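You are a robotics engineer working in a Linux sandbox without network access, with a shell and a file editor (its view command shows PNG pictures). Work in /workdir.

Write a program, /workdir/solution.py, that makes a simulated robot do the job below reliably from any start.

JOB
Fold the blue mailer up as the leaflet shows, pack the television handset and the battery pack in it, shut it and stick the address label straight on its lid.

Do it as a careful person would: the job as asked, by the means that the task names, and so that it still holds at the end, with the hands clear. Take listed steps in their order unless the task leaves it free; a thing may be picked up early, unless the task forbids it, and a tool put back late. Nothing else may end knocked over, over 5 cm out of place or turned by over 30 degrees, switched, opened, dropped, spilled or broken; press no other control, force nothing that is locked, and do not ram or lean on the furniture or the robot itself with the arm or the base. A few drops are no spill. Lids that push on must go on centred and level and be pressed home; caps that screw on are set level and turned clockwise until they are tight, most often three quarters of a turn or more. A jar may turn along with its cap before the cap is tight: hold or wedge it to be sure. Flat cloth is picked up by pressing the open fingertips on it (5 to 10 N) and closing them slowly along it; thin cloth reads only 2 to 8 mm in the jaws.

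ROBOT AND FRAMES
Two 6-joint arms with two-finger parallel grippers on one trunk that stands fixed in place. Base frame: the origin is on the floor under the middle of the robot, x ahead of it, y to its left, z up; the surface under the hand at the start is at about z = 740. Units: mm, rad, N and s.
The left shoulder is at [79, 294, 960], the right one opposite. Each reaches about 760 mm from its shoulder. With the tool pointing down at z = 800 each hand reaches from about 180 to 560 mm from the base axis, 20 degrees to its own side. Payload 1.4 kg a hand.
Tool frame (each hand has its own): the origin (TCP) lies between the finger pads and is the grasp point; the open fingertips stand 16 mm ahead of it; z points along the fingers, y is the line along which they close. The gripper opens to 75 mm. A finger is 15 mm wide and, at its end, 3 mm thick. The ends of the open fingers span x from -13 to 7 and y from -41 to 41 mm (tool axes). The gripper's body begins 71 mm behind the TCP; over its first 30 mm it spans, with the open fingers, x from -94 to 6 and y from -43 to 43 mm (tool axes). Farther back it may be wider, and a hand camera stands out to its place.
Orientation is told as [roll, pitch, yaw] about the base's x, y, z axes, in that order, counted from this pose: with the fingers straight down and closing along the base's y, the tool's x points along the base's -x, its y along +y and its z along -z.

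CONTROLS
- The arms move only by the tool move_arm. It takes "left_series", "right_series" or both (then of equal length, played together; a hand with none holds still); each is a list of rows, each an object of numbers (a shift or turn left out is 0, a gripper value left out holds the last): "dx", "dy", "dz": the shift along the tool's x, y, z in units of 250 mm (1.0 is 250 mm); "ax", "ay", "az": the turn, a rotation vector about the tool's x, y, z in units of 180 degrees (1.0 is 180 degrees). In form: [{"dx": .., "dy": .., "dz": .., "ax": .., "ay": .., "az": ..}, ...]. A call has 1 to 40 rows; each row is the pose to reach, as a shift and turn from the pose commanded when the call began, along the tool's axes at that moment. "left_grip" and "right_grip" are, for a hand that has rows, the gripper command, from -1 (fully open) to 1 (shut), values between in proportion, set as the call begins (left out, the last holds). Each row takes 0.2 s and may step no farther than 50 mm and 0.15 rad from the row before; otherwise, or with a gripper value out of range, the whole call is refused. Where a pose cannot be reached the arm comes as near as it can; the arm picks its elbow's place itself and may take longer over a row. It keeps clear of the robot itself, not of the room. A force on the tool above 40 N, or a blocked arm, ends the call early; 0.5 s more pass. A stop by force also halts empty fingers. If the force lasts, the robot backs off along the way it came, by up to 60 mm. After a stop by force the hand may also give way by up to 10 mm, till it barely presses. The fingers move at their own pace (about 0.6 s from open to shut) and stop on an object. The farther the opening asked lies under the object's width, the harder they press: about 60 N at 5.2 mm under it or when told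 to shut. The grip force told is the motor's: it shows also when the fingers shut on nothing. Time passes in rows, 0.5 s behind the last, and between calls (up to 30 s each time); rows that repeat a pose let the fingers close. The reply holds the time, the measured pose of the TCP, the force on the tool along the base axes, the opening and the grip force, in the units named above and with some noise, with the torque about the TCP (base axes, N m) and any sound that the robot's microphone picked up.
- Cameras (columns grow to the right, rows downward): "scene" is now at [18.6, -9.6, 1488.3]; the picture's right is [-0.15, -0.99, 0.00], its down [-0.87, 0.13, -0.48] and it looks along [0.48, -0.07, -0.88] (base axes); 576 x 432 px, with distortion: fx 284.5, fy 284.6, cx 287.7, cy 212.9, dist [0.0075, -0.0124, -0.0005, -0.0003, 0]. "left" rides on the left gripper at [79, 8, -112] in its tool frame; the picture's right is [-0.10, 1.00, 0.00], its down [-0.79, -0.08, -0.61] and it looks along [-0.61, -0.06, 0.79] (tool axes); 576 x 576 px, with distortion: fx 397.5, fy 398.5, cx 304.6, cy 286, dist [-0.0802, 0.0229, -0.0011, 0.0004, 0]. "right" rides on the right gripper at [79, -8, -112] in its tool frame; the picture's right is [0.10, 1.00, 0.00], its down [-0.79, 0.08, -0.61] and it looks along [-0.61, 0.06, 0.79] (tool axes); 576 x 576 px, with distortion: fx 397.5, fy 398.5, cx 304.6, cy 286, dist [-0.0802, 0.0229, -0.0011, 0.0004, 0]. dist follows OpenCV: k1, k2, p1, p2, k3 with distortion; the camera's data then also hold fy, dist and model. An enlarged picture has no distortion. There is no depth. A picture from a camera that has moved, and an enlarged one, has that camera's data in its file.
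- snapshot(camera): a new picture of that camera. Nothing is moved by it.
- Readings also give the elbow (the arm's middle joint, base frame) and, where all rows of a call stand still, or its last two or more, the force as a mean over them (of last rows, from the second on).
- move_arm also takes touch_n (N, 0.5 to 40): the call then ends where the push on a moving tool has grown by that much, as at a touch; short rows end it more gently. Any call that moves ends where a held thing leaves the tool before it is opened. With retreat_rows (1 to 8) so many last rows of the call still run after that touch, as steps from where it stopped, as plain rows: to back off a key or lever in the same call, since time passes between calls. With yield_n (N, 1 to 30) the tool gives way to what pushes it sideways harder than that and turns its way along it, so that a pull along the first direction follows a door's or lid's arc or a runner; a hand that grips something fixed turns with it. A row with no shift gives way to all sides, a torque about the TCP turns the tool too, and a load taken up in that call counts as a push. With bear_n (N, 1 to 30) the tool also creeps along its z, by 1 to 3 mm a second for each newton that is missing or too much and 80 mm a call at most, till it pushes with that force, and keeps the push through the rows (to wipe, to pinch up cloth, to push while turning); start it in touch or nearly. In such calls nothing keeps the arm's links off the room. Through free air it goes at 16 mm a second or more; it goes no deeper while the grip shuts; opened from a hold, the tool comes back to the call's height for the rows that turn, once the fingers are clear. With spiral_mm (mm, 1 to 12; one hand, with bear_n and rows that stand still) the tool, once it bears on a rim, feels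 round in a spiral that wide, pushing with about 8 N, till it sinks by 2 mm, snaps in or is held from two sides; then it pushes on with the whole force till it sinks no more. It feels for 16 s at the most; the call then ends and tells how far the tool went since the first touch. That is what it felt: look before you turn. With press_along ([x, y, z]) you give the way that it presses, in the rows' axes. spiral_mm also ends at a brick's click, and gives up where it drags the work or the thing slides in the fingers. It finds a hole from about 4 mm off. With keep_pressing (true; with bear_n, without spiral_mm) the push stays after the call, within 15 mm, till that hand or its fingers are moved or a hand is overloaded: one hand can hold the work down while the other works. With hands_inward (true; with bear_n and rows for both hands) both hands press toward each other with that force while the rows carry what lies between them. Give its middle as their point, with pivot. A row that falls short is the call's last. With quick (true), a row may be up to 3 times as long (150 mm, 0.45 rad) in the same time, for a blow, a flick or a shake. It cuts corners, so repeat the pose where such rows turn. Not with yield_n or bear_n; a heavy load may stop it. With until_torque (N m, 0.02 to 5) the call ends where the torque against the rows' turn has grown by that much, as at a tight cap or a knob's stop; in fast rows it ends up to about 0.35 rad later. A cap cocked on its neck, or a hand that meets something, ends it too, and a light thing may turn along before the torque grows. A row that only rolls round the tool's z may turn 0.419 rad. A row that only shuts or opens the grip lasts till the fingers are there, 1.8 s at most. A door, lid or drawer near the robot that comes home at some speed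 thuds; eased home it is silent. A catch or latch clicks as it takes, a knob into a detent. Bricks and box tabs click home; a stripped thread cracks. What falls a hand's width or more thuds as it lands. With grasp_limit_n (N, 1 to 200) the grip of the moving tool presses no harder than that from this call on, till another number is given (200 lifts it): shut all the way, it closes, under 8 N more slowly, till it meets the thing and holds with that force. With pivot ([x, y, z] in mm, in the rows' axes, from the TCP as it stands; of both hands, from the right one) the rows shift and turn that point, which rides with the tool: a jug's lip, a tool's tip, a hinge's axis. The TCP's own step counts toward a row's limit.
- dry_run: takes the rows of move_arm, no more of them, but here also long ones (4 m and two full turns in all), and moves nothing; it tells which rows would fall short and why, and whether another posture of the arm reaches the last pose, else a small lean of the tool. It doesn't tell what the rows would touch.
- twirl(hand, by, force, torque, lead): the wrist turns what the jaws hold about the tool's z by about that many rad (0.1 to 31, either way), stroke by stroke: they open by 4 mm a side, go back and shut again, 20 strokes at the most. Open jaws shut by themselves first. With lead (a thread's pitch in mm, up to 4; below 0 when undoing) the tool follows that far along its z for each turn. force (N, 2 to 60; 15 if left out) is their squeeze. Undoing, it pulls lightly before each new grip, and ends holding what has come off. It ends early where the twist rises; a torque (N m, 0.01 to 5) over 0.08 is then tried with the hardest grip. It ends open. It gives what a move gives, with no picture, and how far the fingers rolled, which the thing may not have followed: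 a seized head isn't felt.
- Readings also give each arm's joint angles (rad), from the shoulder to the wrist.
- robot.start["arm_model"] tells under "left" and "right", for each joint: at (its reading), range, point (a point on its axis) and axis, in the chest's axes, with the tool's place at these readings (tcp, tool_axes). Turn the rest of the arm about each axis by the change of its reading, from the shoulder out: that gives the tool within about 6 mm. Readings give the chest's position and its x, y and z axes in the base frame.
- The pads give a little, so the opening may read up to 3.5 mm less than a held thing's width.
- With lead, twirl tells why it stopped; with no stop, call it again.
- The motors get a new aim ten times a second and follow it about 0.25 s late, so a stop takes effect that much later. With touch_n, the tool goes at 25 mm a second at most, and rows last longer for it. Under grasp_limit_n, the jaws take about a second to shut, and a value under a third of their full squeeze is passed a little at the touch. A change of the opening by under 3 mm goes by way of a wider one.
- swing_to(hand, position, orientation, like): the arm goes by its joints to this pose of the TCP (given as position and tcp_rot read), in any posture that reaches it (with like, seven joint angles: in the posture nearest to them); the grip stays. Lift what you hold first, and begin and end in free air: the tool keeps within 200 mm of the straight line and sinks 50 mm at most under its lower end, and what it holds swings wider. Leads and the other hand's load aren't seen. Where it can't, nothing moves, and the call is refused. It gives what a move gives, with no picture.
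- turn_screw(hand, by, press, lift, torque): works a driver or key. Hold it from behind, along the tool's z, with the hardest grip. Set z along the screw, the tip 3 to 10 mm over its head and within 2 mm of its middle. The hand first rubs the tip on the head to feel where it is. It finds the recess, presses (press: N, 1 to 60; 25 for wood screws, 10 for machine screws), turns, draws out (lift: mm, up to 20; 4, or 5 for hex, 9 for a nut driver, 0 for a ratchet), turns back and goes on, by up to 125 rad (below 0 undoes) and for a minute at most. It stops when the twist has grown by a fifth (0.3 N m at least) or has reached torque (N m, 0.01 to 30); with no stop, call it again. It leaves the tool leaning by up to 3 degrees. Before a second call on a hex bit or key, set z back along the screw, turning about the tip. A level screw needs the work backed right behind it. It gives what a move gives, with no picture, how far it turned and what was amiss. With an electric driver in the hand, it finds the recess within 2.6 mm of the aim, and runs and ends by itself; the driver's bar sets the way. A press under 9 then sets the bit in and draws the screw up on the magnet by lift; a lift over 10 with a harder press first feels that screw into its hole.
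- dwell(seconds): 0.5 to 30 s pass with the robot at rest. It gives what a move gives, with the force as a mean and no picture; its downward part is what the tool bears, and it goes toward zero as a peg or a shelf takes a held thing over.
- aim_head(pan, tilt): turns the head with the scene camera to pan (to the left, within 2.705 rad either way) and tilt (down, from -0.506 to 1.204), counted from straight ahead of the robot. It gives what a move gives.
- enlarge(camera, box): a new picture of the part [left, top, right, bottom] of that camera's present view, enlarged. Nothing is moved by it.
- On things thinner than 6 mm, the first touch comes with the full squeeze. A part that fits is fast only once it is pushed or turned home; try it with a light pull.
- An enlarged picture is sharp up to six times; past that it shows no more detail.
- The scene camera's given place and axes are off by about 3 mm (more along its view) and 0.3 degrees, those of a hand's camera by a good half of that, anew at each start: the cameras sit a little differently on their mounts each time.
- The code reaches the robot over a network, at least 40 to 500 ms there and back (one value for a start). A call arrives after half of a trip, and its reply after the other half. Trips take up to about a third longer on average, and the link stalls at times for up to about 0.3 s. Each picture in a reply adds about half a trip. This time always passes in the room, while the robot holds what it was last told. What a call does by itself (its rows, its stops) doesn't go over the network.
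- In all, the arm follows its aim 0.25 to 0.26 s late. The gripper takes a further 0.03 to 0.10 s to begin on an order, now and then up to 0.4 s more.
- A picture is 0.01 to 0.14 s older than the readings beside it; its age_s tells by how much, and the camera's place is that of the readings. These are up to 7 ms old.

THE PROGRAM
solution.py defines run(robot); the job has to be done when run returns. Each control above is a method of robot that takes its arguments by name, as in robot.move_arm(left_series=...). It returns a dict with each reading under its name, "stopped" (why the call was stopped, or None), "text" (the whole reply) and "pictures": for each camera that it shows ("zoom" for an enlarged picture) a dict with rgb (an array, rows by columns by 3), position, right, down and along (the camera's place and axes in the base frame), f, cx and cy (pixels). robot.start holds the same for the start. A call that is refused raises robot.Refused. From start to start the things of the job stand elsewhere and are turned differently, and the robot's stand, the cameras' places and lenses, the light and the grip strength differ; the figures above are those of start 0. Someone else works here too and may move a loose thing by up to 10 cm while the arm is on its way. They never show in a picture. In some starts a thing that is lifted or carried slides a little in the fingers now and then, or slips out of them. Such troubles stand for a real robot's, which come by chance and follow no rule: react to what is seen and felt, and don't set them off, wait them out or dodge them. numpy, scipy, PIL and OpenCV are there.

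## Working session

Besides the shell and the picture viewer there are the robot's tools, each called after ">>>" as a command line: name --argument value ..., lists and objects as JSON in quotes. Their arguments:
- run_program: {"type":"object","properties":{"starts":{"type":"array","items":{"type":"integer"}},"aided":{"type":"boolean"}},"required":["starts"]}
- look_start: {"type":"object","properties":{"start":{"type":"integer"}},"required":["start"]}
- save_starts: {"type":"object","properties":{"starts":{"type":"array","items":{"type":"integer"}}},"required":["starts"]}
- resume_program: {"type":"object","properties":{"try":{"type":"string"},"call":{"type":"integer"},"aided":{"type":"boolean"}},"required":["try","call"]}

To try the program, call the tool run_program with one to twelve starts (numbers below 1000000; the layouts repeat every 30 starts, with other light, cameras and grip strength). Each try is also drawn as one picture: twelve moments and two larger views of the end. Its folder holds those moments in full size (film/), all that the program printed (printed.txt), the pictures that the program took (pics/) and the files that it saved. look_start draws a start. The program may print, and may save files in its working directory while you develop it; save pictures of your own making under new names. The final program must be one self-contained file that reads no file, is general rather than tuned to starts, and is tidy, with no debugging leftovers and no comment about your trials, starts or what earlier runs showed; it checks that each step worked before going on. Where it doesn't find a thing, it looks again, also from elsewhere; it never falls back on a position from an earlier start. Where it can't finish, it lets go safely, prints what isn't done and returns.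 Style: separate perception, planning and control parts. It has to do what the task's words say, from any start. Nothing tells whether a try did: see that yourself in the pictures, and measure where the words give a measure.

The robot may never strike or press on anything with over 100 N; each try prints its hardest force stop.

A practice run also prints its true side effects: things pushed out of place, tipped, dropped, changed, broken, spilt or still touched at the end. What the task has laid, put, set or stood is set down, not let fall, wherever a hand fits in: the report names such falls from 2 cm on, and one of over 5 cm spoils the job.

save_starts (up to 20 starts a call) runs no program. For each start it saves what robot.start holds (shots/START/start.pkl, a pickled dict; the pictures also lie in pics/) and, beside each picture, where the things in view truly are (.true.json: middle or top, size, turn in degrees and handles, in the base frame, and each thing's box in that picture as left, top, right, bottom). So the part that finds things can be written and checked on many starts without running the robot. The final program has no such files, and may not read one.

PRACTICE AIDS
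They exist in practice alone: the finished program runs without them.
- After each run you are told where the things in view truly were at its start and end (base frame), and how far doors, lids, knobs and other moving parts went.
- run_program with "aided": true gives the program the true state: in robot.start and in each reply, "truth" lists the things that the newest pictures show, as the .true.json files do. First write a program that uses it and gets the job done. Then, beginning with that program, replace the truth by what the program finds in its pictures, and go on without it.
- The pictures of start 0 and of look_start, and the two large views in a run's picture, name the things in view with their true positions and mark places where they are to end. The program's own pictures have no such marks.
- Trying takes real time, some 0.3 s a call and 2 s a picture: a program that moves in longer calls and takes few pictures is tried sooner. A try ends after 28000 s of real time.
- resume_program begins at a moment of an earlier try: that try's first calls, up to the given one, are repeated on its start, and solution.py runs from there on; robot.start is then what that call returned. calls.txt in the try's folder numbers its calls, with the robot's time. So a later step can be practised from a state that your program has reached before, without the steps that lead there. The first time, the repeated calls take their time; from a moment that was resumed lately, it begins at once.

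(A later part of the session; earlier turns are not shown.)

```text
ck 296 296
ck 332 332
ck 349 349
ck 368 368
ck 387 387
ck 403 403
ck 416 416
ck 442 442
ck 455 455
ck 474 474
Trying to tuck the lid in: stopped in row 9 (right hand): the force on the tool passed its limit at 40 N (the readings are from after the stop); the commanded pose is now the measured one.
ck 493 493
ck 511 511
ck 543 543
ck 552 552
Done; the label is 0 degrees off straight.

start 73: the program ran to its end; ended at 1290 s after 545 calls; force stops 1, the hardest at 40 N; side effects: none; picture: runs/088_start73/film.png
truly, at the start (base frame, mm): blue mailer middle [435.0, 5.0, 741.0], turned -38.0 degrees; television handset middle [407.0, 414.0, 749.0], turned 82.0 degrees; blue mailer inside top [437.0, 8.0, 743.0], turned -38.0 degrees; battery pack middle [373.0, 268.0, 748.0], turned 160.0 degrees; address label middle [413.0, -287.0, 815.0], turned -89.0 degrees; blue mailer left back ear middle [393.0, 143.0, 741.0], turned to 0.0 degrees (shut 90.0, open 0.0); blue mailer left wall top middle [307.0, 105.0, 741.0], turned to -0.0 degrees (shut 90.0, open 0.0); blue mailer left inner wall middle [281.0, 126.0, 741.0], turned to 0.0 degrees (shut 90.0, open 0.0); blue mailer left outer wall middle [334.0, 84.0, 741.0], turned to -0.0 degrees (shut 90.0, open 0.0); blue mailer left lid wing middle [453.0, 204.0, 741.0], turned to 0.0 degrees (shut 90.0, open 0.0); blue mailer back wall middle [487.0, 71.0, 741.0], turned to -0.0 degrees (shut 90.0, open 0.0); blue mailer left front ear middle [290.0, 13.0, 741.0], turned to -0.0 degrees (shut 90.0, open 0.0); label feeder middle [453.0, -286.0, 777.0], turned -89.0 degrees; blue mailer lid middle [539.0, 136.0, 741.0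], turned to -0.0 degrees (shut 90.0, open 0.0); blue mailer tuck flap middle [588.0, 198.0, 741.0], turned to -0.0 degrees (shut 90.0, open 0.0); blue mailer front wall middle [383.0, -62.0, 741.0], turned to 0.0 degrees (shut 90.0, open 0.0)
truly, at the end (base frame, mm): blue mailer middle [397.0, 4.0, 741.0], turned -92.0 degrees; address label middle [394.0, -20.0, 802.0], turned -92.0 degrees; label feeder middle [453.0, -286.0, 777.0], turned -89.0 degrees; blue mailer left wall top middle [401.0, 99.0, 803.0], turned to 83.5 degrees (shut 90.0, open 0.0); blue mailer left front ear middle [367.0, 100.0, 773.0], turned to 89.4 degrees (shut 90.0, open 0.0); blue mailer right wall top middle [394.0, -91.0, 803.0], turned to 85.4 degrees (shut 90.0, open 0.0); blue mailer right front ear middle [360.0, -90.0, 773.0], turned to 89.4 degrees (shut 90.0, open 0.0); blue mailer left outer wall middle [401.0, 102.0, 772.0], turned to 89.6 degrees (shut 90.0, open 0.0); blue mailer left inner wall middle [400.0, 95.0, 773.0], turned to 95.8 degrees (shut 90.0, open 0.0); blue mailer left lid wing middle [401.0, 90.0, 778.0], turned to 92.7 degrees (shut 90.0, open 0.0); blue mailer right outer wall middle [394.0, -95.0, 772.0], turned to 89.6 degrees (shut 90.0, open 0.0); blue mailer right inner wall middle [394.0, -88.0, 773.0], turned to 93.9 degrees (shut 90.0, open 0.0); blue mailer right lid wing middle [395.0, -82.0, 778.0], turned to 93.8 degrees (shut 90.0, open 0.0); blue mailer front wall middle [340.0, 6.0, 772.0], turned to 83.5 degrees (shut 90.0, open 0.0); blue mailer tuck flap middle [346.0, 6.0, 771.0], turned to 88.1 degrees (shut 90.0, open 0.0); blue mailer lid middle [397.0, 4.0, 800.0], turned to 91.3 degrees (shut 90.0, open 0.0)
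truly, parts that move: blue mailer left back ear turns from 90 (shut) to 0 (open) degrees: 0 at the start, -13.3 to 149.6 on the way, 89.5 at the end; blue mailer left wall top turns from 90 (shut) to 0 (open) degrees: -0 at the start, -0 to 89.2 on the way, 83.5 at the end; blue mailer left inner wall turns from 90 (shut) to 0 (open) degrees: 0 at the start, 0 to 111.3 on the way, 95.8 at the end; blue mailer left outer wall turns from 90 (shut) to 0 (open) degrees: -0 at the start, -0.1 to 91.5 on the way, 89.6 at the end; blue mailer left lid wing turns from 90 (shut) to 0 (open) degrees: 0 at the start, 0 to 165.7 on the way, 92.7 at the end; blue mailer back wall turns from 90 (shut) to 0 (open) degrees: -0 at the start, -0 to 147 on the way, 91.3 at the end; blue mailer left front ear turns from 90 (shut) to 0 (open) degrees: -0 at the start, -8.2 to 149.2 on the way, 89.4 at the end; blue mailer lid turns from 90 (shut) to 0 (open) degrees: -0 at the start, -61.8 to 91.3 on the way, 91.3 at the end
Trying again: stopped in row 8 (left hand): the force on the tool passed its limit at 40 N (the readings are from after the stop); the commanded pose is now the measured one.
ck flat 87
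ck 99 99
ck 115 115
ck 144 144
ck 160 160
ck 177 177
ck 188 188
ck 212 212
ck 223 223
ck 247 247
ck 264 264
ck 293 293
ck 310 310
ck 338 338
ck 355 355
ck 374 374
ck 393 393
ck 409 409
ck 424 424
ck 451 451
ck 464 464
ck 483 483
ck 498 498
ck 507 507
ck 514 514
ck 535 535
ck 544 544
Done; the label is 0 degrees off straight.

start 77: the program ran to its end; ended at 1252 s after 587 calls; force stops 2, the hardest at 40 N; side effects: none; picture: runs/088_start77/film.png
truly, at the start (base frame, mm): blue mailer middle [448.0, -77.0, 741.0], turned 113.0 degrees; television handset middle [393.0, 498.0, 749.0], turned 137.0 degrees; blue mailer inside top [444.0, -79.0, 743.0], turned 113.0 degrees; battery pack middle [385.0, 361.0, 748.0], turned -93.0 degrees; address label middle [388.0, -365.0, 815.0], turned -69.0 degrees; blue mailer back wall middle [370.0, -110.0, 741.0], turned to -0.0 degrees (shut 90.0, open 0.0); blue mailer lid middle [293.0, -142.0, 741.0], turned to -0.0 degrees (shut 90.0, open 0.0); blue mailer right lid wing middle [251.0, -41.0, 741.0], turned to 0.0 degrees (shut 90.0, open 0.0); blue mailer right back ear middle [325.0, 0.0, 741.0], turned to 0.0 degrees (shut 90.0, open 0.0); blue mailer tuck flap middle [220.0, -172.0, 741.0], turned to -0.0 degrees (shut 90.0, open 0.0); blue mailer right inner wall middle [372.0, 104.0, 741.0], turned to 0.0 degrees (shut 90.0, open 0.0); blue mailer right wall top middle [385.0, 73.0, 741.0], turned to 0.0 degrees (shut 90.0, open 0.0); blue mailer right outer wall middle [398.0, 42.0, 741.0], turned to -0.0 degrees (shut 90.0, open 0.0); blue mailer left lid wing middle [335.0, -243.0, 741.0], turned to 0.0 degrees (shut 90.0, open 0.0); blue mailer left back ear middle [417.0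, -219.0, 741.0], turned to 0.0 degrees (shut 90.0, open 0.0); blue mailer left outer wall middle [497.0, -196.0, 741.0], turned to -0.0 degrees (shut 90.0, open 0.0)
truly, at the end (base frame, mm): blue mailer middle [390.0, -16.0, 741.0], turned -59.0 degrees; address label middle [395.0, -41.0, 802.0], turned -59.0 degrees; label feeder middle [426.0, -351.0, 777.0], turned -69.0 degrees; blue mailer right front ear middle [410.0, -115.0, 773.0], turned to 89.5 degrees (shut 90.0, open 0.0); blue mailer left wall top middle [340.0, 65.0, 803.0], turned to 84.0 degrees (shut 90.0, open 0.0); blue mailer right wall top middle [439.0, -98.0, 803.0], turned to 78.3 degrees (shut 90.0, open 0.0); blue mailer left outer wall middle [338.0, 68.0, 772.0], turned to 89.6 degrees (shut 90.0, open 0.0); blue mailer front wall middle [341.0, -46.0, 772.0], turned to 83.5 degrees (shut 90.0, open 0.0); blue mailer right outer wall middle [441.0, -100.0, 772.0], turned to 89.7 degrees (shut 90.0, open 0.0); blue mailer right inner wall middle [437.0, -94.0, 774.0], turned to 100.8 degrees (shut 90.0, open 0.0); blue mailer right lid wing middle [434.0, -88.0, 778.0], turned to 97.2 degrees (shut 90.0, open 0.0); blue mailer left inner wall middle [342.0, 62.0, 773.0], turned to 95.3 degrees (shut 90.0, open 0.0); blue mailer tuck flap middle [346.0, -43.0, 771.0], turned to 88.1 degrees (shut 90.0, open 0.0); blue mailer left lid wing middle [346.0, 58.0, 778.0], turned to 92.3 degrees (shut 90.0, open 0.0); blue mailer left front ear middle [311.0, 48.0, 773.0], turned to 89.4 degrees (shut 90.0, open 0.0); blue mailer lid middle [390.0, -16.0, 800.0], turned to 91.3 degrees (shut 90.0, open 0.0)
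truly, parts that move: blue mailer back wall turns from 90 (shut) to 0 (open) degrees: -0 at the start, -0.1 to 144.9 on the way, 91.2 at the end; blue mailer lid turns from 90 (shut) to 0 (open) degrees: -0 at the start, -59.1 to 91.4 on the way, 91.3 at the end; blue mailer right lid wing turns from 90 (shut) to 0 (open) degrees: 0 at the start, 0 to 165.9 on the way, 97.2 at the end; blue mailer right back ear turns from 90 (shut) to 0 (open) degrees: 0 at the start, -23.5 to 149 on the way, 89.5 at the end; blue mailer tuck flap turns from 90 (shut) to 0 (open) degrees: -0 at the start, -0 to 112.8 on the way, 88.1 at the end; blue mailer right inner wall turns from 90 (shut) to 0 (open) degrees: 0 at the start, 0 to 111.1 on the way, 100.8 at the end; blue mailer right wall top turns from 90 (shut) to 0 (open) degrees: 0 at the start, 0 to 80.2 on the way, 78.3 at the end; blue mailer right outer wall turns from 90 (shut) to 0 (open) degrees: -0 at the start, -0.7 to 92.2 on the way, 89.7 at the end
Trying again: stopped in row 14 (left hand): the force on the tool passed its limit at 40 N (the readings are from after the stop); the commanded pose is now the measured one.
ck flat 116
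ck 137 137
ck 153 153
ck 178 178
Trying to fold the front wall: stopped in row 22 (left hand): the force on the tool passed its limit at 40 N (the readings are from after the stop) (hand on the robot's body); the commanded pose is now the measured one.
ck 190 190
ck 206 206
ck 217 217
ck 241 241
ck 252 252
ck 276 276
ck 293 293
ck 324 324
ck 341 341
ck 371 371
ck 388 388
ck 407 407
ck 426 426
ck 442 442
ck 455 455
ck 464 464
ck 490 490
ck 503 503
ck 522 522
ck 537 537
ck 544 544
ck 577 577
ck 586 586
Done; the label is 0 degrees off straight.
```

```bash
cd /workdir; ls runs | tail -30; ls runs/088_start60*; wc -l src/*.py
```

```text
086_start42
086_start44
086_start45
086_start46
086_start48
086_start49
087_start104
087_start134
087_start14
087_start164
087_start3
087_start33
087_start38
087_start41
087_start44
087_start46
087_start63
087_start74
088_start194
088_start35
088_start45
088_start46
088_start60
088_start67
088_start68
088_start70
088_start71
088_start73
088_start77
088_start93
calls.txt
ck_126.pkl
ck_142.pkl
ck_153.pkl
ck_177.pkl
ck_196.pkl
ck_220.pkl
ck_237.pkl
ck_262.pkl
ck_279.pkl
ck_322.pkl
ck_336.pkl
ck_353.pkl
ck_379.pkl
ck_80.pkl
ck_96.pkl
ck_flat.pkl
film
film.png
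log.txt
look_0079.pkl
look_0095.pkl
look_0108.pkl
look_0125.pkl
look_0141.pkl
look_0152.pkl
look_0176.pkl
look_0185.pkl
look_0195.pkl
look_0219.pkl
look_0236.pkl
look_0261.pkl
look_0278.pkl
look_0321.pkl
look_0335.pkl
look_0352.pkl
look_0370.pkl
look_0374.pkl
look_0378.pkl
look_0389.pkl
look_0393.pkl
look_0397.pkl
look_0407.pkl
look_0411.pkl
look_0415.pkl
look_0425.pkl
look_0429.pkl
look_0433.pkl
look_0443.pkl
look_0447.pkl
look_0451.pkl
look_0461.pkl
look_0465.pkl
look_0469.pkl
pics
printed.txt
solution.py
thing_0017.pkl
thing_0019.pkl
thing_0021.pkl
thing_0023.pkl
thing_0324.pkl
thing_0326.pkl
thing_0328.pkl
thing_0338.pkl
thing_0340.pkl
thing_0342.pkl
thing_0355.pkl
thing_0357.pkl
thing_0359.pkl
   207 src/a_geometry.py
   278 src/b_perception.py
   164 src/b_things.py
   237 src/b_tray.py
   489 src/c_planning.py
   266 src/d_control.py
   176 src/e_job.py
   250 src/f_walls.py
   221 src/g_pack.py
    68 src/h_label.py
   211 src/i_run.py
  2567 total
```

```bash
cd /workdir; cat src/i_run.py; cat src/g_pack.py
```

```text
    # ---- choosing the next step from what is seen ----

    def lies_at(self, goal, within, turned):
        place = self.mailer.place
        return place.distance(goal) < within and abs(wrap(place.yaw - goal.yaw)) < turned

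    def at(self, goal, slide, step, within=14.0, holder=None):
        """A step, or first the slide that brings the mailer to where the step is done."""
        name = "slide the mailer to " + step.name
        eased = self.attempts[name]
        if self.holder == holder and self.lies_at(goal, within + 3 * eased, within / 3 + eased):
            return step
        return Step(name, partial(slide, goal))

    def falls_short(self, crease, least, step):
        """Whether a crease needs a step; with each attempt a little less will do."""
        return self.mailer.angles[crease] < least - 3 * self.attempts[step.name]

    def next_fold(self):
        """The next step toward the open tray; None once that stands."""
        angles = self.mailer.angles
        if angles["back"] < 35:
            wing = Step("raise a wing", self.open_wing, {("wing", RIGHT): 28})
            lid = Step("raise the lid", self.raise_lid, {"back": 45, "lid": 0, ("wing", RIGHT): 28})
            return self.at(FLAT_PLACE, self.shift_to, wing if angles["wing", RIGHT] < 17 else lid)
        if self.locked or max(angles["outer", side] for side in SIDES) > 20:
            return self.next_side_wall()
        return self.at(WORK_PLACE, self.shift_to, self.next_wall_or_ear() or self.next_side_wall())

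    def next_wall_or_ear(self):
        angles = self.mailer.angles
        back = Step("fold the back wall", self.fold_back_wall, {"back": 82, "lid": -33, ("wing", RIGHT): 22}
                    | {("back ear", side): -12 for side in SIDES})
        front = Step("fold the front wall", self.fold_front_wall, {"front": 82})
        for wall, step in (("back", back), ("front", front)):
            untouched = max(angles[wall + " ear", side] for side in SIDES) < 25
            if untouched and self.falls_short(wall, 77, step):
                return step
        for side in (LEFT, RIGHT):
            name = HAND_NAME[side]
            nudge = Step(f"free the {name} back ear", partial(self.nudge_back_ear, side), {("back ear", side): 38})
            if self.falls_short(("back ear", side), 24, nudge):
                return nudge
            walls = [wall for wall in ("front", "back") if angles[wall + " ear", side] < 72]
            if walls:
                return Step(f"fold the {name} ears", partial(self.fold_ears, side, walls),
                            {(wall + " ear", side): 89 for wall in walls})
        return None

    def next_side_wall(self):
        for side in (side for side in SIDES if side not in self.locked):
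            name, outer, top, inner = HAND_NAME[side], ("outer", side), ("top", side), ("inner", side)
            angles, rolled = self.mailer.angles, {outer: 90, top: 90, inner: 90}
            step = Step(f"press the {name} wall home", partial(self.press_side_wall, side), rolled)
            stands = angles[outer] > 80 and angles[top] + angles[inner] > 160
            if self.body.clicks >= TABS or stands and self.attempts[step.name] > 2:
                self.locked.add(side)
                self.body.clicks = 0
                continue
            if angles[outer] <= 33 or angles[top] + angles[inner] <= 38:
                step = Step(f"raise the {name} wall", partial(self.raise_side_wall, side),
                            {outer: 52, top: 33, inner: 33})
            elif not stands:
                step = Step(f"lock the {name} wall", partial(self.lock_side_wall, side), rolled)
            return self.at(WORK_PLACE, self.bring_tray, step, 16) if self.locked else step
        return None

    def next_packing(self):
        for thing in (HANDSET, BATTERY):
            if thing not in self.packed:
                return self.at(WORK_PLACE, self.bring_tray,
                               Step(f"pack the {thing.name}", partial(self.fetch, thing)), 21)
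        return None

    def fetch(self, thing):
        place = self.locate(thing)
        if self.choose_grasp(place, PACKING[thing][0], (PACKING[thing][1],)) is None:
            self.stow(thing, place)
            place = self.locate(thing)
        self.pack(thing, place)

    def next_shutting(self):
        """The next step toward the shut lid; None once it is shut."""
        angles = self.mailer.angles
        slope = angles["back"] + angles["lid"]
        if slope > 176.5:
            return None
        if slope < 100:
            jobs = [("flap", 52, RIGHT, LID_PLACES, Step("fold the tuck flap", self.fold_flap, {"flap": 63}))]
            for side in SIDES:
                wing, name = ("wing", side), HAND_NAME[side]
                jobs += [(wing, 45, side, WING_PLACES,
                          Step(f"turn the {name} wing", partial(self.fold_wing, side), {wing: 58})),
                         (wing, 85, side, LID_PLACES,
                          Step(f"crease the {name} wing", partial(self.flatten_wing, side), {wing: 92}))]
            for crease, least, side, places, step in jobs:
                if self.falls_short(crease, least, step):
                    return self.at(places[side], partial(self.bring_tray, holder=-side), step, 17, -side)
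        crease = Step("crease the lid", self.crease_lid, {"lid": 48})
        firmness = 1.1 + 0.15 * min(self.attempts["tuck the lid in"], 2)
        tuck = Step("tuck the lid in", partial(self.tuck_flap, firmness), {"lid": 90, "flap": 88})
        if slope > 160:
            return Step("press the lid home", self.press_lid, {"lid": 90})
        if slope < 100:
            return self.at(SHUT_PLACE, self.bring_tray, crease, 18)
        return self.at(SHUT_PLACE, self.drag_tray, crease if slope < 122 else tuck, 33)

    def next_labelling(self):
        if self.label is not None:
            rub = Step("rub the label down", self.rub_label)
            return None if self.rubbed or self.attempts[rub.name] > 2 else rub
        if self.pinched:
            return Step("lay the label", self.lay_label)
        if LABEL not in self.things:
            return Step("find the label", partial(self.locate, LABEL))
        grasp, place = self.choose_label_grasp(self.things[LABEL])
        return self.at(place, self.turn_box, Step("stick the label on", partial(self.stick_label, grasp)), 20)

    def take_stock(self, picture):
        """Note what is in the open tray, or where the label is on the shut lid."""
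        place, angles = self.mailer.place, self.mailer.angles
        slope = angles["back"] + angles["lid"]
        if len(self.locked) == len(SIDES) and slope < 100:
            self.packed = {thing for thing in PACKING if share_inside(picture, place, thing) > 0.2}
            log("   inside", np.round([share_inside(picture, place, t) * 100 for t in PACKING]))  # DEV
        if slope > 165:
            self.label = label_on_lid(picture, place, LABEL_SPOT[2] + 2)
            log("   label", self.label)  # DEV

    def work_through(self, choose):
        """Do the steps that are chosen, looking after each, until none is left."""
        self.attempts.clear()
        while step := choose():
            self.attempts[step.name] += 1
            if self.attempts[step.name] > MOST_ATTEMPTS:
                raise Setback(f"the attempts to {step.name} failed")
            log(f"--- {step.name} (call {DEV['n']})")  # DEV
            try:
                step.act()
            except Setback as setback:
                print(f"Trying to {step.name}: {setback}.")
                log("!!! setback", setback)  # DEV
                self.recover()
            self.take_stock(self.persist(partial(self.look, step.expected)))
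            DEV.get("after", lambda *_: 0)(self, step)  # DEV

    def recover(self):
        """Put down what is carried, let go of the card and draw both hands back."""
        self.holder = None
        if self.carried and self.hands[LEFT].gap > 30:
            with suppress(Setback):
                self.lay_aside(self.hands[LEFT].point() + 10 * UP)
        self.carried = None
        for side, hand in self.hands.items():
            with suppress(Setback):
                unloaded = Way(hand.point(), hand.pose()[1], rows=3)
                gap = 0 if side == RIGHT and self.pinched else min(hand.gap + 14, OPEN)
                self.body.insist({side: [unloaded]}, {side: gap}, grasp_limit_n=200)
                if hand.point()[2] < TABLE + 120:
                    back = hand.way.moved(-45 * hand.way.axes @ UP)
                    self.body.insist({side: [back, self.overhead(side, back, 130)]}, step=20, free=True)

    def persist(self, act):
        """Try something until it works."""
        for attempts_left in reversed(range(MOST_ATTEMPTS)):
            try:
                return act()
            except Setback as setback:
                log("!!! setback", setback)  # DEV
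                self.recover()
                if not attempts_left:
                    raise
                print(f"Trying again: {setback}.")

    def survey(self, stations):
        self.find_blank()
        self.calibrate(stations(self.mailer.place))

    def clear_table(self):
        for thing in (HANDSET, BATTERY):
            self.locate(thing)
        for thing in (HANDSET, BATTERY):
            if in_the_way(thing, self.things[thing]):
                self.stow(thing, self.things[thing])

    def prepare(self):
        """Calibrate the hands, clear the table and bring the blank to where it is folded."""
        self.body.call("aim_head", pan=0.0, tilt=1.07)
        self.persist(partial(self.survey, first_stations))
        self.persist(self.clear_table)
        self.persist(partial(self.square_up, FLAT_PLACE))
        self.persist(partial(self.survey, working_stations))


def run(robot):
    job = Job(robot)
    stages = {"fold the tray": job.next_fold, "pack it": job.next_packing,
              "shut it": job.next_shutting, "label it": job.next_labelling}
    undone = list(stages)
    try:
        job.prepare()
        for name, choose in stages.items():
            job.work_through(choose)
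            undone.remove(name)
        print(f"Done; the label is {abs(job.label.yaw):.0f} degrees off straight.")
    except Setback as setback:
        print(f"Giving up, as {setback}. Not done: {', '.join(undone)}.")
        job.recover()
    with suppress(Setback):
        job.park()

    # ---- packing ----

    def choose_grasp(self, place, across, pitches):
        hand = self.hands[LEFT]
        return next((grasp for grasp in grasps(place, across, pitches)
                     if hand.slack(on_thing(place.origin, grasp)) > 6), None)

    def take(self, thing, place, across, pitches):
        """Go down to a thing, looking on the way, and grip it; tell its place and the grasp."""
        heights = [115, 42]
        for _ in range(6):
            grasp = self.choose_grasp(place, across, pitches)
            if grasp is None:
                raise Setback(f"the {thing.name} is out of reach")
            way = on_thing(place.origin, grasp)
            if not heights:
                break
            self.go({LEFT: [self.overhead(LEFT, way, heights[0])]}, {LEFT: OPEN}, step=45, free=True)
            seen = find_thing(self.eyes.hand(LEFT), thing, place)
            if seen is None:
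                raise Setback(f"the {thing.name} is no longer where it was")
            heights = heights[1:] if seen.distance(place) < 30 else [115, 42]
            place = seen
        else:
            raise Setback(f"the {thing.name} does not lie still")
        self.go({LEFT: [way.moved(UP * 24), way.moved(rows=3)]}, {LEFT: min(grasp.width + 24, OPEN)})
        self.go({LEFT: [way.moved(rows=5)]}, {LEFT: 0}, grasp_limit_n=40)
        if abs(self.hands[LEFT].gap + 1.5 - grasp.width) > 4.5:
            self.let_go(OPEN)
            raise Setback(f"the fingers missed the {thing.name}")
        self.carried = thing, grasp
        return place, grasp

    def let_go(self, gap):
        way, self.carried = self.hands[LEFT].way, None
        self.go({LEFT: [way.moved(rows=3)]}, {LEFT: min(gap, OPEN)}, grasp_limit_n=200)
        self.go({LEFT: [way.moved(-85 * way.axes @ UP)]})

    def stow(self, thing, place):
        """Lay a thing aside, within easy reach and out of the mailer's way."""
        place, grasp = self.take(thing, place, WIDTHS[thing], (0, 14, -14, 28, -26, 42, 54))
        self.lay_aside(place.world(UP * 42))

    def lay_aside(self, start):
        thing, grasp = self.carried
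        others = {other: place for other, place in self.things.items()
                  if other not in self.packed | {thing, LABEL}}
        spot = free_spot(thing, others,
                         lambda point: self.hands[LEFT].slack(on_thing(point, grasp._replace(camera=180))) > 3)
        ways = carrying([start, vec(*spot, TABLE + 42)], grasp, 180)
        down = ways[-1].moved(-UP * 42)
        self.go({LEFT: ways + [down.moved(UP * 6), down.moved(force=-3 * UP, rows=3)]}, step=35)
        self.let_go(grasp.width + 14)
        self.things[thing] = Place(*spot, 180 + 90 * (grasp.width == thing.length))

    def pack(self, thing, place):
        """The handset goes along the back wall and the battery pack in front of it."""
        mailer = self.mailer
        across, pitch, camera, first, last, roll = PACKING[thing]
        place, grasp = self.take(thing, place, across, (pitch,))
        points = [place.world(UP * 25), mailer.place.world((-150, first, 78)),
                  mailer.place.world((0, first, 78))]
        if mailer.place.local(place.origin)[1] > 30:
            points.insert(1, mailer.place.world((-230, 0, 45)))
        ways = carrying(points, grasp, (mailer.place.yaw + camera) % 360)
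        lean = turn(mailer.place.axes @ U, roll)
        above = replace(ways[-1], axes=lean @ ways[-1].axes)
        floor = UP * (CARD + thing.width / 2 * sin(roll) - 78)
        ahead = mailer.place.axes @ V * (last - first)
        self.go({LEFT: ways + [above.moved(rows=3)]}, step=35)
        self.go({LEFT: [above.moved(floor + UP * 26), above.moved(floor + UP * 24 + ahead, rows=3),
                        above.moved(floor + UP * 4 + ahead), above.moved(floor + ahead, -3 * UP, 3)]}, step=15)
        if thing is BATTERY:
            back = mailer.place.axes @ V
            self.go({LEFT: [self.hands[LEFT].way.moved(back * FLAP_ROOM, back * 1.2 - UP * 0.5, 6)]}, step=4)
            self.go({LEFT: [replace(self.hands[LEFT].way, point=self.hands[LEFT].point(above.at)).moved(force=-UP)]})
        self.let_go(grasp.width + 9)

    # ---- the lid ----

    def grip_tray(self, side):
        mailer = self.mailer
        self.reach({side: on_side_wall(mailer, side, 80)}, {side: 44})
        self.go({side: [on_side_wall(mailer, side)]}, step=15)
        self.go({side: [on_side_wall(mailer, side).moved(rows=5)]}, {side: 0}, grasp_limit_n=40)
        if not 4 < self.hands[side].gap < 12:
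            raise Setback("the fingers missed the tray's wall")
        self.holder = side

    def slide_tray(self, goal):
        place, side = self.mailer.place, self.holder
        start = vec(place.x, place.y, place.yaw)
        change = vec(goal.x - place.x, goal.y - place.y, wrap(goal.yaw - place.yaw))
        self.go({side: [on_side_wall(Mailer(Place(*start + change * share), {}), side).moved(force=-2 * UP)
                        for share in (0, 0.25, 0.5, 0.75, 1)]}, step=20)
        self.mailer.place = goal
        DEV["place"] = goal  # DEV

    def release_tray(self):
        side, self.holder = self.holder, None
        self.go({side: [self.hands[side].way.moved(rows=3)]}, {side: 26}, grasp_limit_n=200)
        self.lift_off([side], 55)

    def bring_tray(self, goal, holder=None):
        """Slide the tray to a place, by a given hand that goes on holding it or else by either."""
        def ease(side):
            return (side in self.locked, min(self.hands[side].slack(on_side_wall(Mailer(place, {}), side, 80))
                                             for place in (self.mailer.place, goal)))

        if holder is not None and self.holder != holder and (self.holder or ease(holder)[1] < 6):
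            return self.bring_tray(SHUT_PLACE)
        if self.holder is None:
            self.grip_tray(holder or max(SIDES, key=ease))
        self.slide_tray(goal)
        if holder is None:
            self.release_tray()

    def drag_tray(self, goal):
        """Slide the tray by the tops of its side walls, where the lid is in the way of a grip."""
        self.slide([self.mailer.place, goal], lambda place, side: on_wall_top(Mailer(place, {}), side, -5))

    def fold_flap(self):
        mailer, rest = self.mailer, self.mailer.angles["flap"]
        grip = on_flap(mailer, rest, 0)
        self.go({RIGHT: [grip.moved(-70 * grip.axes @ UP)]}, {RIGHT: 36}, step=45, free=True)
        self.go({RIGHT: [grip]}, step=15)
        self.go({RIGHT: [grip.moved(rows=5)]}, {RIGHT: 0}, grasp_limit_n=25)
        self.go({RIGHT: [on_flap(mailer, angle) for angle in between(rest, FLAP_FOLD)]})
        self.body.wait(10)
        self.go({RIGHT: [on_flap(mailer, 90, 0.7), on_flap(mailer, 66, 0)]})
        self.go({}, {RIGHT: 18}, grasp_limit_n=200)
        free = self.hands[RIGHT].way
        self.go({RIGHT: [free.moved(-70 * free.axes @ UP)]}, free=True)

    def fold_wing(self, side):
        """Take a wing in the fingers and turn it past upright."""
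        mailer, rest = self.mailer, self.mailer.angles["wing", side]
        grip = on_raised_wing(mailer, side, max(rest, 28))
        astride = grip.moved((on_raised_wing(mailer, side, rest).point - grip.point) * 1.5)
        self.go({side: [astride.moved(-55 * grip.axes @ UP)]}, {side: 46}, step=45, free=True)
        self.go({side: [astride]}, step=15)
        self.go({side: [grip.moved(rows=5)]}, {side: 0}, grasp_limit_n=25)
        self.go({side: [on_raised_wing(mailer, side, angle) for angle in between(max(rest, 28), WING_FOLD)]})
        self.body.wait(4)
        self.go({side: [on_raised_wing(mailer, side, angle) for angle in between(WING_FOLD, 58)]})
        self.go({}, {side: 18}, grasp_limit_n=200)
        free = self.hands[side].way
        self.go({side: [free.moved(-70 * free.axes @ UP)]}, free=True)

    def flatten_wing(self, side):
        """Push a wing over with one finger, and squeeze it onto the lid with both."""
        mailer, name, holder = self.mailer, ("wing", side), self.hands[-side].way
        lever, rest = 33, mailer.angles[name]
        ways = [astride_lid(mailer, side, -lever * cos(angle), lever * sin(angle), 54,
                            0.6 * crease_moment(name, angle, rest) / lever)
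                for angle in (rest, *between(rest, 100))]
        before = ways[0].moved(mailer.place.axes @ U * side * 22)
        outside = before.moved(-55 * before.axes @ UP)
        self.go({side: [outside]}, {side: 54}, step=45, free=True)
        self.go({side: [before] + ways, -side: [holder] + [resisting(holder, way) for way in ways]}, step=15)
        ways = [astride_lid(mailer, side, ahead, 33, 38, push) for ahead, push in ((14, 2), (32, 1.3))]
        self.body.insist({side: ways, -side: [resisting(holder, way) for way in ways]}, {side: 38}, step=15)
        self.body.insist({side: [astride_lid(mailer, side, 28, 1, 0).moved(rows=12)], -side: [holder]},
                         {side: FLAT_GAP})
        self.body.insist({side: [astride_lid(mailer, side, 10, 36, 50), before, outside]}, {side: 54})

    def hold_tray(self, side, v):
        holder = on_wall_top(self.mailer, side, v)
        self.reach({side: holder.moved(UP * 14)}, {side: 0})
        self.bear({side: holder})
        return holder

    def crease_lid(self):
        """Bring the lid down with its wings inside and its flap outside, so that it stays low."""
        mailer, spot = self.mailer, (-18, 188)
        slope = mailer.angles["back"] + mailer.angles["lid"]
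        start = on_lid(mailer, slope, spot, 0, 30)
        self.go({LEFT: [start.moved(mailer.place.axes @ U * -80)]}, {LEFT: 0}, step=45, free=True)
        self.hold_tray(RIGHT, 2)
        self.go({LEFT: [start] + [on_lid(mailer, a, spot) for a in between(slope, 171)]}, step=15)
        DEV.get("hook", lambda *_: 0)("over")  # DEV
        self.body.wait(12)
        clear = on_lid(mailer, 118, spot, 0, 6)
        self.go({LEFT: [on_lid(mailer, 150, spot, 0.4), on_lid(mailer, 130, spot, 0), clear,
                        clear.moved(-70 * clear.axes @ UP)]}, step=20)
        self.lift_off([RIGHT], 15)

    def tuck_flap(self, firmness):
        """One hand guides the flap in behind the front wall, the other holds and then presses."""
        mailer, rest, hand = self.mailer, max(self.mailer.angles["flap"], 60), self.hands[RIGHT]
        first = astride_flap(mailer, 140, rest, 36, 0).moved(mailer.place.axes @ vec(0, 8, 18))
        self.go({RIGHT: [first.moved(mailer.place.axes @ vec(70, 0, 30)), first.moved(UP * 28)]},
                {RIGHT: TUCK_GAP}, step=45, free=True)
        holder = self.hold_tray(LEFT, -12)
        ways = [first] + [astride_flap(mailer, 140, angle, np.interp(angle, (60, 100), (36, 43)),
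                                       np.interp(angle, (80, 110), (0.8, firmness)), 0.5)
                          for angle in (rest, *between(rest, 118, 10))]
        self.go({RIGHT: ways, LEFT: [resisting(holder, way) for way in ways]}, step=8)
        DEV.get("hook", lambda *_: 0)("pushed")  # DEV
        self.go({RIGHT: [astride_flap(mailer, slope, angle, lever, share * firmness, press)
                         for slope, angle, lever, share, press in GUIDING]}, step=4)
        DEV.get("hook", lambda *_: 0)("tucked")  # DEV
        self.go({RIGHT: [astride_flap(mailer, *way) for way in ((166, 92, 18, 0, 3), (172, 85, 7, 0, 4))]}, step=4)
        log("   lag", hand.point() - hand.way.point)  # DEV
        if hand.point()[2] - hand.way.point[2] > 13.5:
            self.lift_off(SIDES)
            raise Setback("the flap has landed on the front wall")
        self.lift_off([LEFT], 45)
        self.go({RIGHT: [astride_flap(mailer, 180, 80, 0, 0, 12).moved(force=-12 * UP, rows=8)]})
        DEV.get("hook", lambda *_: 0)("shut")  # DEV
        self.body.wait(10)
        self.lift_off([RIGHT])

    def press_lid(self):
        """Press the front of a lid that stands ajar home."""
        way = astride_flap(self.mailer, 180, 80, 0, 0).moved(self.mailer.place.axes @ V * 10)
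        self.reach({RIGHT: way.moved(UP * 30)}, {RIGHT: 0})
        self.bear({RIGHT: way}, 24)
        self.body.wait(6)
        self.lift_off([RIGHT])
```

```bash
cd /workdir; grep -n -- '--- \|!!!' runs/088_start60/log.txt | sed -n 1,60p; sed -n 318,385p runs/088_start60/calls.txt | cut -c1-220
```

```text
16:--- raise a wing (call 68)
22:--- raise the lid (call 80)
28:--- slide the mailer to fold the back wall (call 96)
35:--- fold the back wall (call 108)
40:--- fold the front wall (call 126)
52:--- free the left back ear (call 142)
57:--- fold the left ears (call 153)
60:--- slide the mailer to free the right back ear (call 177)
63:--- free the right back ear (call 185)
68:--- fold the right ears (call 196)
71:--- raise the right wall (call 220)
82:--- lock the right wall (call 237)
102:--- raise the left wall (call 262)
113:--- lock the left wall (call 279)
158:--- pack the television handset (call 322)
162:!!! setback the television handset is no longer where it was
169:--- pack the television handset (call 336)
179:--- pack the battery pack (call 353)
183:!!! setback the fingers missed the battery pack
190:!!! wrong place
194:--- slide the mailer to pack the battery pack (call 379)
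195:!!! setback the fingers missed the tray's wall
202:!!! wrong place
205:--- slide the mailer to pack the battery pack (call 397)
206:!!! setback the fingers missed the tray's wall
213:!!! wrong place
216:--- slide the mailer to pack the battery pack (call 415)
217:!!! setback the fingers missed the tray's wall
224:!!! wrong place
227:--- slide the mailer to pack the battery pack (call 433)
228:!!! setback the fingers missed the tray's wall
235:!!! wrong place
238:--- slide the mailer to pack the battery pack (call 451)
239:!!! setback the fingers missed the tray's wall
246:!!! wrong place
247:!!! wrong Rw
318 806.8 s move_arm
319 807.2 s enlarge
320 807.8 s snapshot
321 808.3 s snapshot
322 812.6 s dwell
323 815.1 s move_arm
324 815.5 s enlarge
325 817.6 s move_arm
326 818.0 s snapshot
327 819.8 s move_arm
328 820.1 s snapshot
329 822.1 s move_arm
330 823.8 s move_arm
331 826.1 s move_arm
332 828.6 s move_arm
333 829.0 s enlarge
334 829.6 s snapshot
335 830.2 s snapshot
336 833.1 s dwell
337 835.6 s move_arm
338 836.0 s enlarge
339 838.5 s move_arm
340 838.9 s snapshot
341 840.7 s move_arm
342 841.0 s snapshot
343 843.2 s move_arm
344 846.3 s move_arm
345 851.2 s move_arm
346 854.5 s move_arm
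347 856.2 s move_arm
348 857.9 s move_arm
349 862.2 s move_arm
350 862.7 s enlarge
351 863.3 s snapshot
352 863.9 s snapshot
353 866.8 s dwell
354 869.3 s move_arm
355 869.7 s enlarge
356 873.3 s move_arm
357 873.7 s snapshot
358 875.6 s move_arm
359 876.0 s snapshot
360 879.1 s move_arm
361 883.3 s move_arm
362 885.4 s move_arm
363 887.1 s move_arm
364 888.8 s move_arm
365 890.5 s move_arm
366 892.5 s move_arm
367 896.1 s move_arm
368 896.5 s enlarge
369 897.0 s snapshot
370 897.6 s snapshot
371 901.1 s move_arm
372 901.5 s enlarge
373 902.0 s snapshot
374 902.6 s snapshot
375 905.5 s move_arm
376 905.9 s enlarge
377 906.5 s snapshot
378 907.0 s snapshot
379 910.6 s dwell
380 913.9 s move_arm
381 915.6 s move_arm
382 918.9 s move_arm
383 920.5 s move_arm
384 922.6 s move_arm
385 924.4 s move_arm
```

View /workdir/runs/088_start60/film.png

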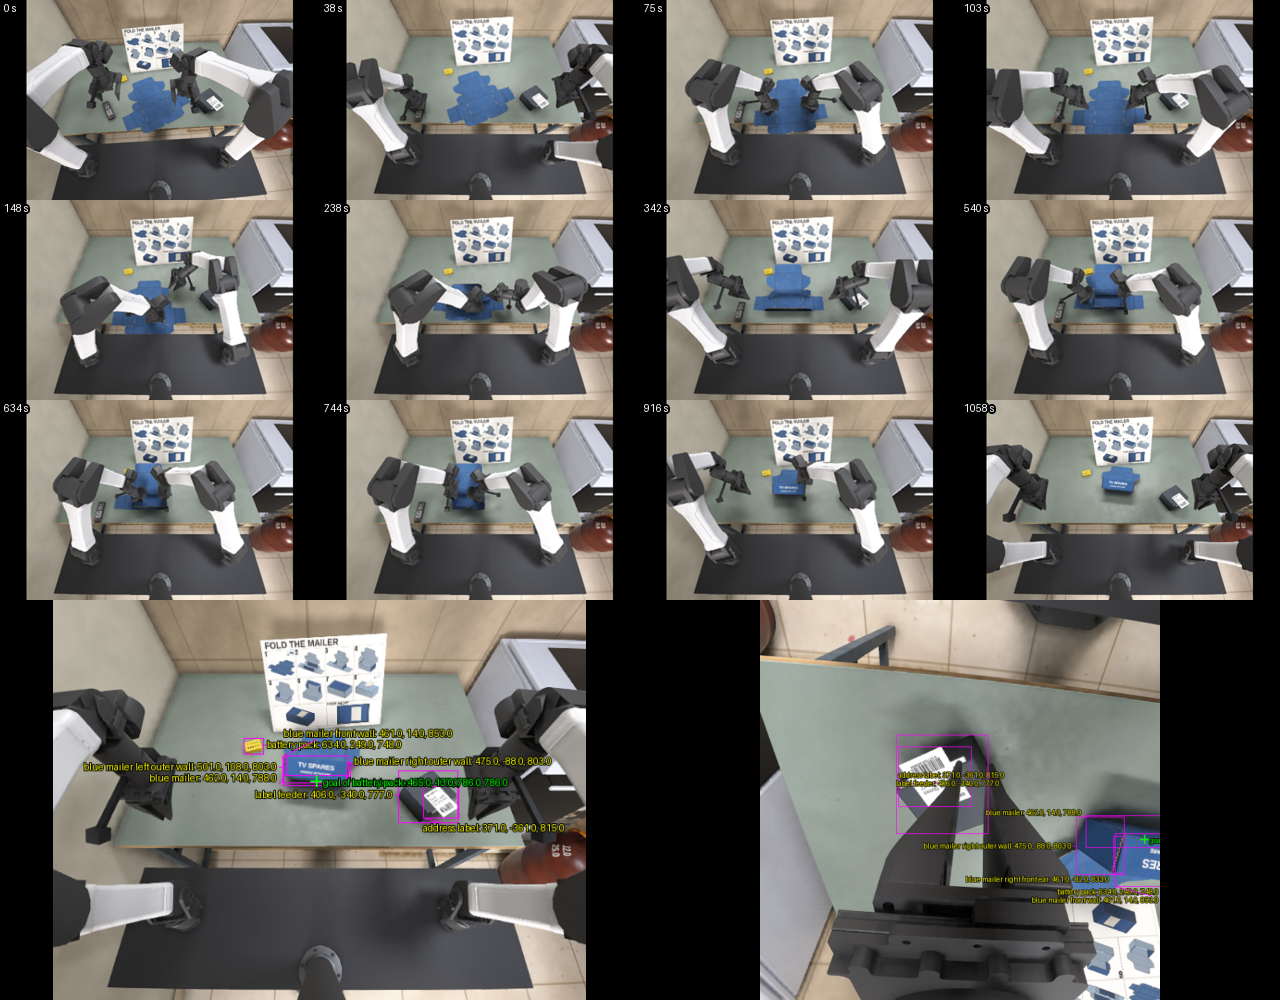

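```bash
cd /workdir; sed -n 150,196p runs/088_start60/log.txt | cut -c1-330; ls runs/088_start60/pics | grep png | sed -n 60,110p | tr '\n' ' '; grep -n "def grasps" -A32 src/c_planning.py; grep -n "def in_the_way" -A28 src/c_planning.py; grep -n "PACKING" -B1 -A3 src/c_planning.py
```

```text
      > heard: click, click Lt=80 Li=100
   NEAR {'arms': (0, 0, '4[-118,0,-165]>2[-173,-79,-72]')}
[313] insist<lock_tabs t=795 |l[-96   0  30] P[  1.1   2.1 -10. ] g9
[314] insist<lock_tabs t=796 |l[-96  -2  22] P[ 0.8  1.3 -5.8] g17 Lfe=89 Lbe=89 Li=99
[315] insist<lock_tabs t=798 |l[-97   0  30] P[ 0.5  0.3 -1.6] g17
   NEAR {'arms': (4, 5, '4[-118,0,-165]>2[-173,-79,-72]')}
## (406,70,-90) 0.98 Lo=90 Li=180(t80) Lbe=101!89
=== checkpoint 322 at call 322
--- pack the television handset (call 322)
   found television handset  (array([335.8, 374.5, 182. ]), array([ 0.3, -2. ,  2.2]))
   found television handset near (array([337. , 378.2, 179.2]), array([ 1.5,  1.8, -0.6]))
   found television handset near None
!!! setback the television handset is no longer where it was
[329] insist<recover t=822 |r[233 -42 131] P[-0.7  0.1 -0.7] g14
[330] insist<recover t=824
[331] insist<recover t=826 |l[-311  -66  129] P[ 0.  -0.2  0.9] g75
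## (411,70,-90) 0.97 err[ 3.5 -0.7  0.2] B=90 L=-46 F=90 T=5 Lbe=90
   inside [1. 0.]
=== checkpoint 336 at call 336
--- pack the television handset (call 336)
   found television handset  (array([413.8, 423.5, 182. ]), array([ 0.1, -2.7,  2.2]))
   found television handset near (array([415.8, 428. , 179.2]), array([ 2.1,  1.8, -0.6]))
   found television handset near (array([416.8, 429.2, 179.8]), array([ 3.1,  3. , -0.1]))
[345] pack<fetch t=851 |l[ 2  7 78] P[-0.1  0.5  0.7] g42
[346] pack<fetch t=854 |l[ 3 25  9] P[-0.3  1.  -2.8] g42
## (415,68,-91) 0.96 err[ 3.6 -0.7 -0. ]
   inside [97.  0.]
    television handset [ 1. 25. 12.] 1 0
=== checkpoint 353 at call 353
--- pack the battery pack (call 353)
   found battery pack  (array([656., 232., 106.]), array([-2. , -2.4, -0.8]))
   found battery pack near (array([663. , 229.5, 106. ]), array([ 5. , -4.9, -0.8]))
   found battery pack near (array([662.2, 230.2, 222. ]), array([  4.3,  -4.1, -64.8]))
!!! setback the fingers missed the battery pack
[364] insist<recover t=889 |r[229 -36 131] P[-0.2  0.2 -0.2] g14 box(429,69,-92,t57) B=83 L=-36
[365] insist<recover t=890
[366] insist<recover t=892 |l[-103  181  127] P[-0.1 -0.  -0.5] g75
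## (515,66,-105) 0.75 err[ 77.6  -0.6 -12.4] tilt57 L=77 T=30 Rw=69 Lw=23
## (517,66,-105) 0.73 err[ 79.6  -0.6 -12.4] tilt57 T=16 Lw=27
## (517,62,-96) 0.74 err[79.6 -4.6 -3.6] tilt57 Rw=100
!!! wrong place
   label None
    television handset [ 0. 26. 25.] 0 57
=== checkpoint 379 at call 379
--- slide the mailer to pack the battery pack (call 379)
!!! setback the fingers missed the tray's wall
[383] insist<recover t=920 |r[84 11 66] P[-0.1  0.2 -1.2] g14 box(439,75,-96,t60) L=-31 Rt=79
231_zoom.png 232_right.png 233_left.png 258_zoom.png 259_right.png 260_left.png 277_zoom.png 278_right.png 279_left.png 303_zoom.png 304_right.png 305_left.png 322_zoom.png 323_right.png 324_left.png 367_zoom.png 368_right.png 369_left.png 372_zoom.png 374_left.png 376_left.png 382_zoom.png 383_right.png 384_left.png 387_zoom.png 389_left.png 391_left.png 399_zoom.png 400_right.png 401_left.png 404_zoom.png 407_left.png 409_left.png 418_zoom.png 419_right.png 420_left.png 422_zoom.png 423_right.png 424_left.png 426_zoom.png 427_right.png 428_left.png 438_zoom.png 439_right.png 440_left.png 442_zoom.png 443_right.png 444_left.png 446_zoom.png 447_right.png 448_left.png 255:def grasps(place, across, pitches):
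256-    """Grasps of a lying thing, given its widths across some of its axes, least leaning first."""
257-    options = [Grasp((place.yaw + axis + half) % 360, pitch, width) for pitch in pitches
258-               for axis, width in across.items() for half in (0, 180)]
259-    return sorted(options, key=lambda g: 2 * abs(g.pitch) + 0.3 * abs(g.camera - 170) + g.width)
260-
261-
262-def on_thing(point, grasp, height=0.0):
263-    """The fingers astride a thing whose underside is at a point or some way above it."""
264-    side = heading(grasp.camera)
265-    axes = tool(side, grasp.pitch, -side)
266-    lowest = 7 if grasp.pitch >= 0 else -9
267-    return Way(point + (lowest - 1) * side + (3 + height) * UP, axes, at=TIP + lowest * U)
268-
269-
270-def carrying(points, grasp, camera):
271-    """Ways through points, with the camera going round by the robot's side to a new heading."""
272-    lengths = np.cumsum(np.linalg.norm(np.diff(points, axis=0)[:, :2], axis=1)) + 1
273-    lengths = np.r_[0, lengths] / lengths[-1]
274-    shares = np.unique(np.r_[lengths, 0.35, 0.7])
275-    return [on_thing(vec(*(np.interp(share, lengths, axis) for axis in np.transpose(points))),
276-                     grasp._replace(camera=grasp.camera + (camera - grasp.camera) * share))
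277-            for share in shares]
278-
279-
280-def on_side_wall(mailer, side, height=40.0):
281-    """The fingers on both faces of a locked side wall, clear of the lid."""
282-    return mailer.way((95 * side, -8, height), at_side_wall(side, 32, 0))
283-
284-
285-def on_flap(mailer, angle, load=1.0):
286-    """The right fingers shut on the tuck flap from its side; the lid goes back as it folds."""
287-    rest = mailer.angles["lid"]
476:def in_the_way(thing, place):
477-    """Whether a thing lies where the blank and the hands will need the table."""
478-    return any(x < 610 and y < 335 for x, y, _ in place.world(corners(thing)))
479-
480-
481-def free_spot(thing, others, reachable):
482-    """Where a thing is laid aside: within easy reach, and clear of the other things."""
483-    def room(spot):
484-        gaps = [np.abs(place.world(corners(other) * share)[:, :2] - spot) - corners(thing)[0, :2]
485-                for other, place in others.items() for share in (0, 0.5, 1)]
486-        return reachable(vec(*spot, TABLE)), min([45] + [gap.max(1).min() for gap in gaps])
487-
488-    spots = [vec(x, y) for y in (378, 425) for x in (335, 385, 435, 475)]
489-    return max(spots if thing is HANDSET else spots[3::-1] + spots[4:], key=room)
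247-# camera's heading in the mailer's frame, the v at which it is lowered and laid down, and its roll.
248:PACKING = {HANDSET: ({0: HANDSET.width}, 0, 180, 10, 30, 15),
249-           BATTERY: ({90: BATTERY.length}, 12, 270, -17, -30, 0)}
250-FLAP_ROOM = 11.0            # how far the battery pack is then slid back, to leave room for the tuck flap
251-WIDTHS = {HANDSET: {0: HANDSET.width}, BATTERY: {0: BATTERY.width, 90: BATTERY.length}}
```

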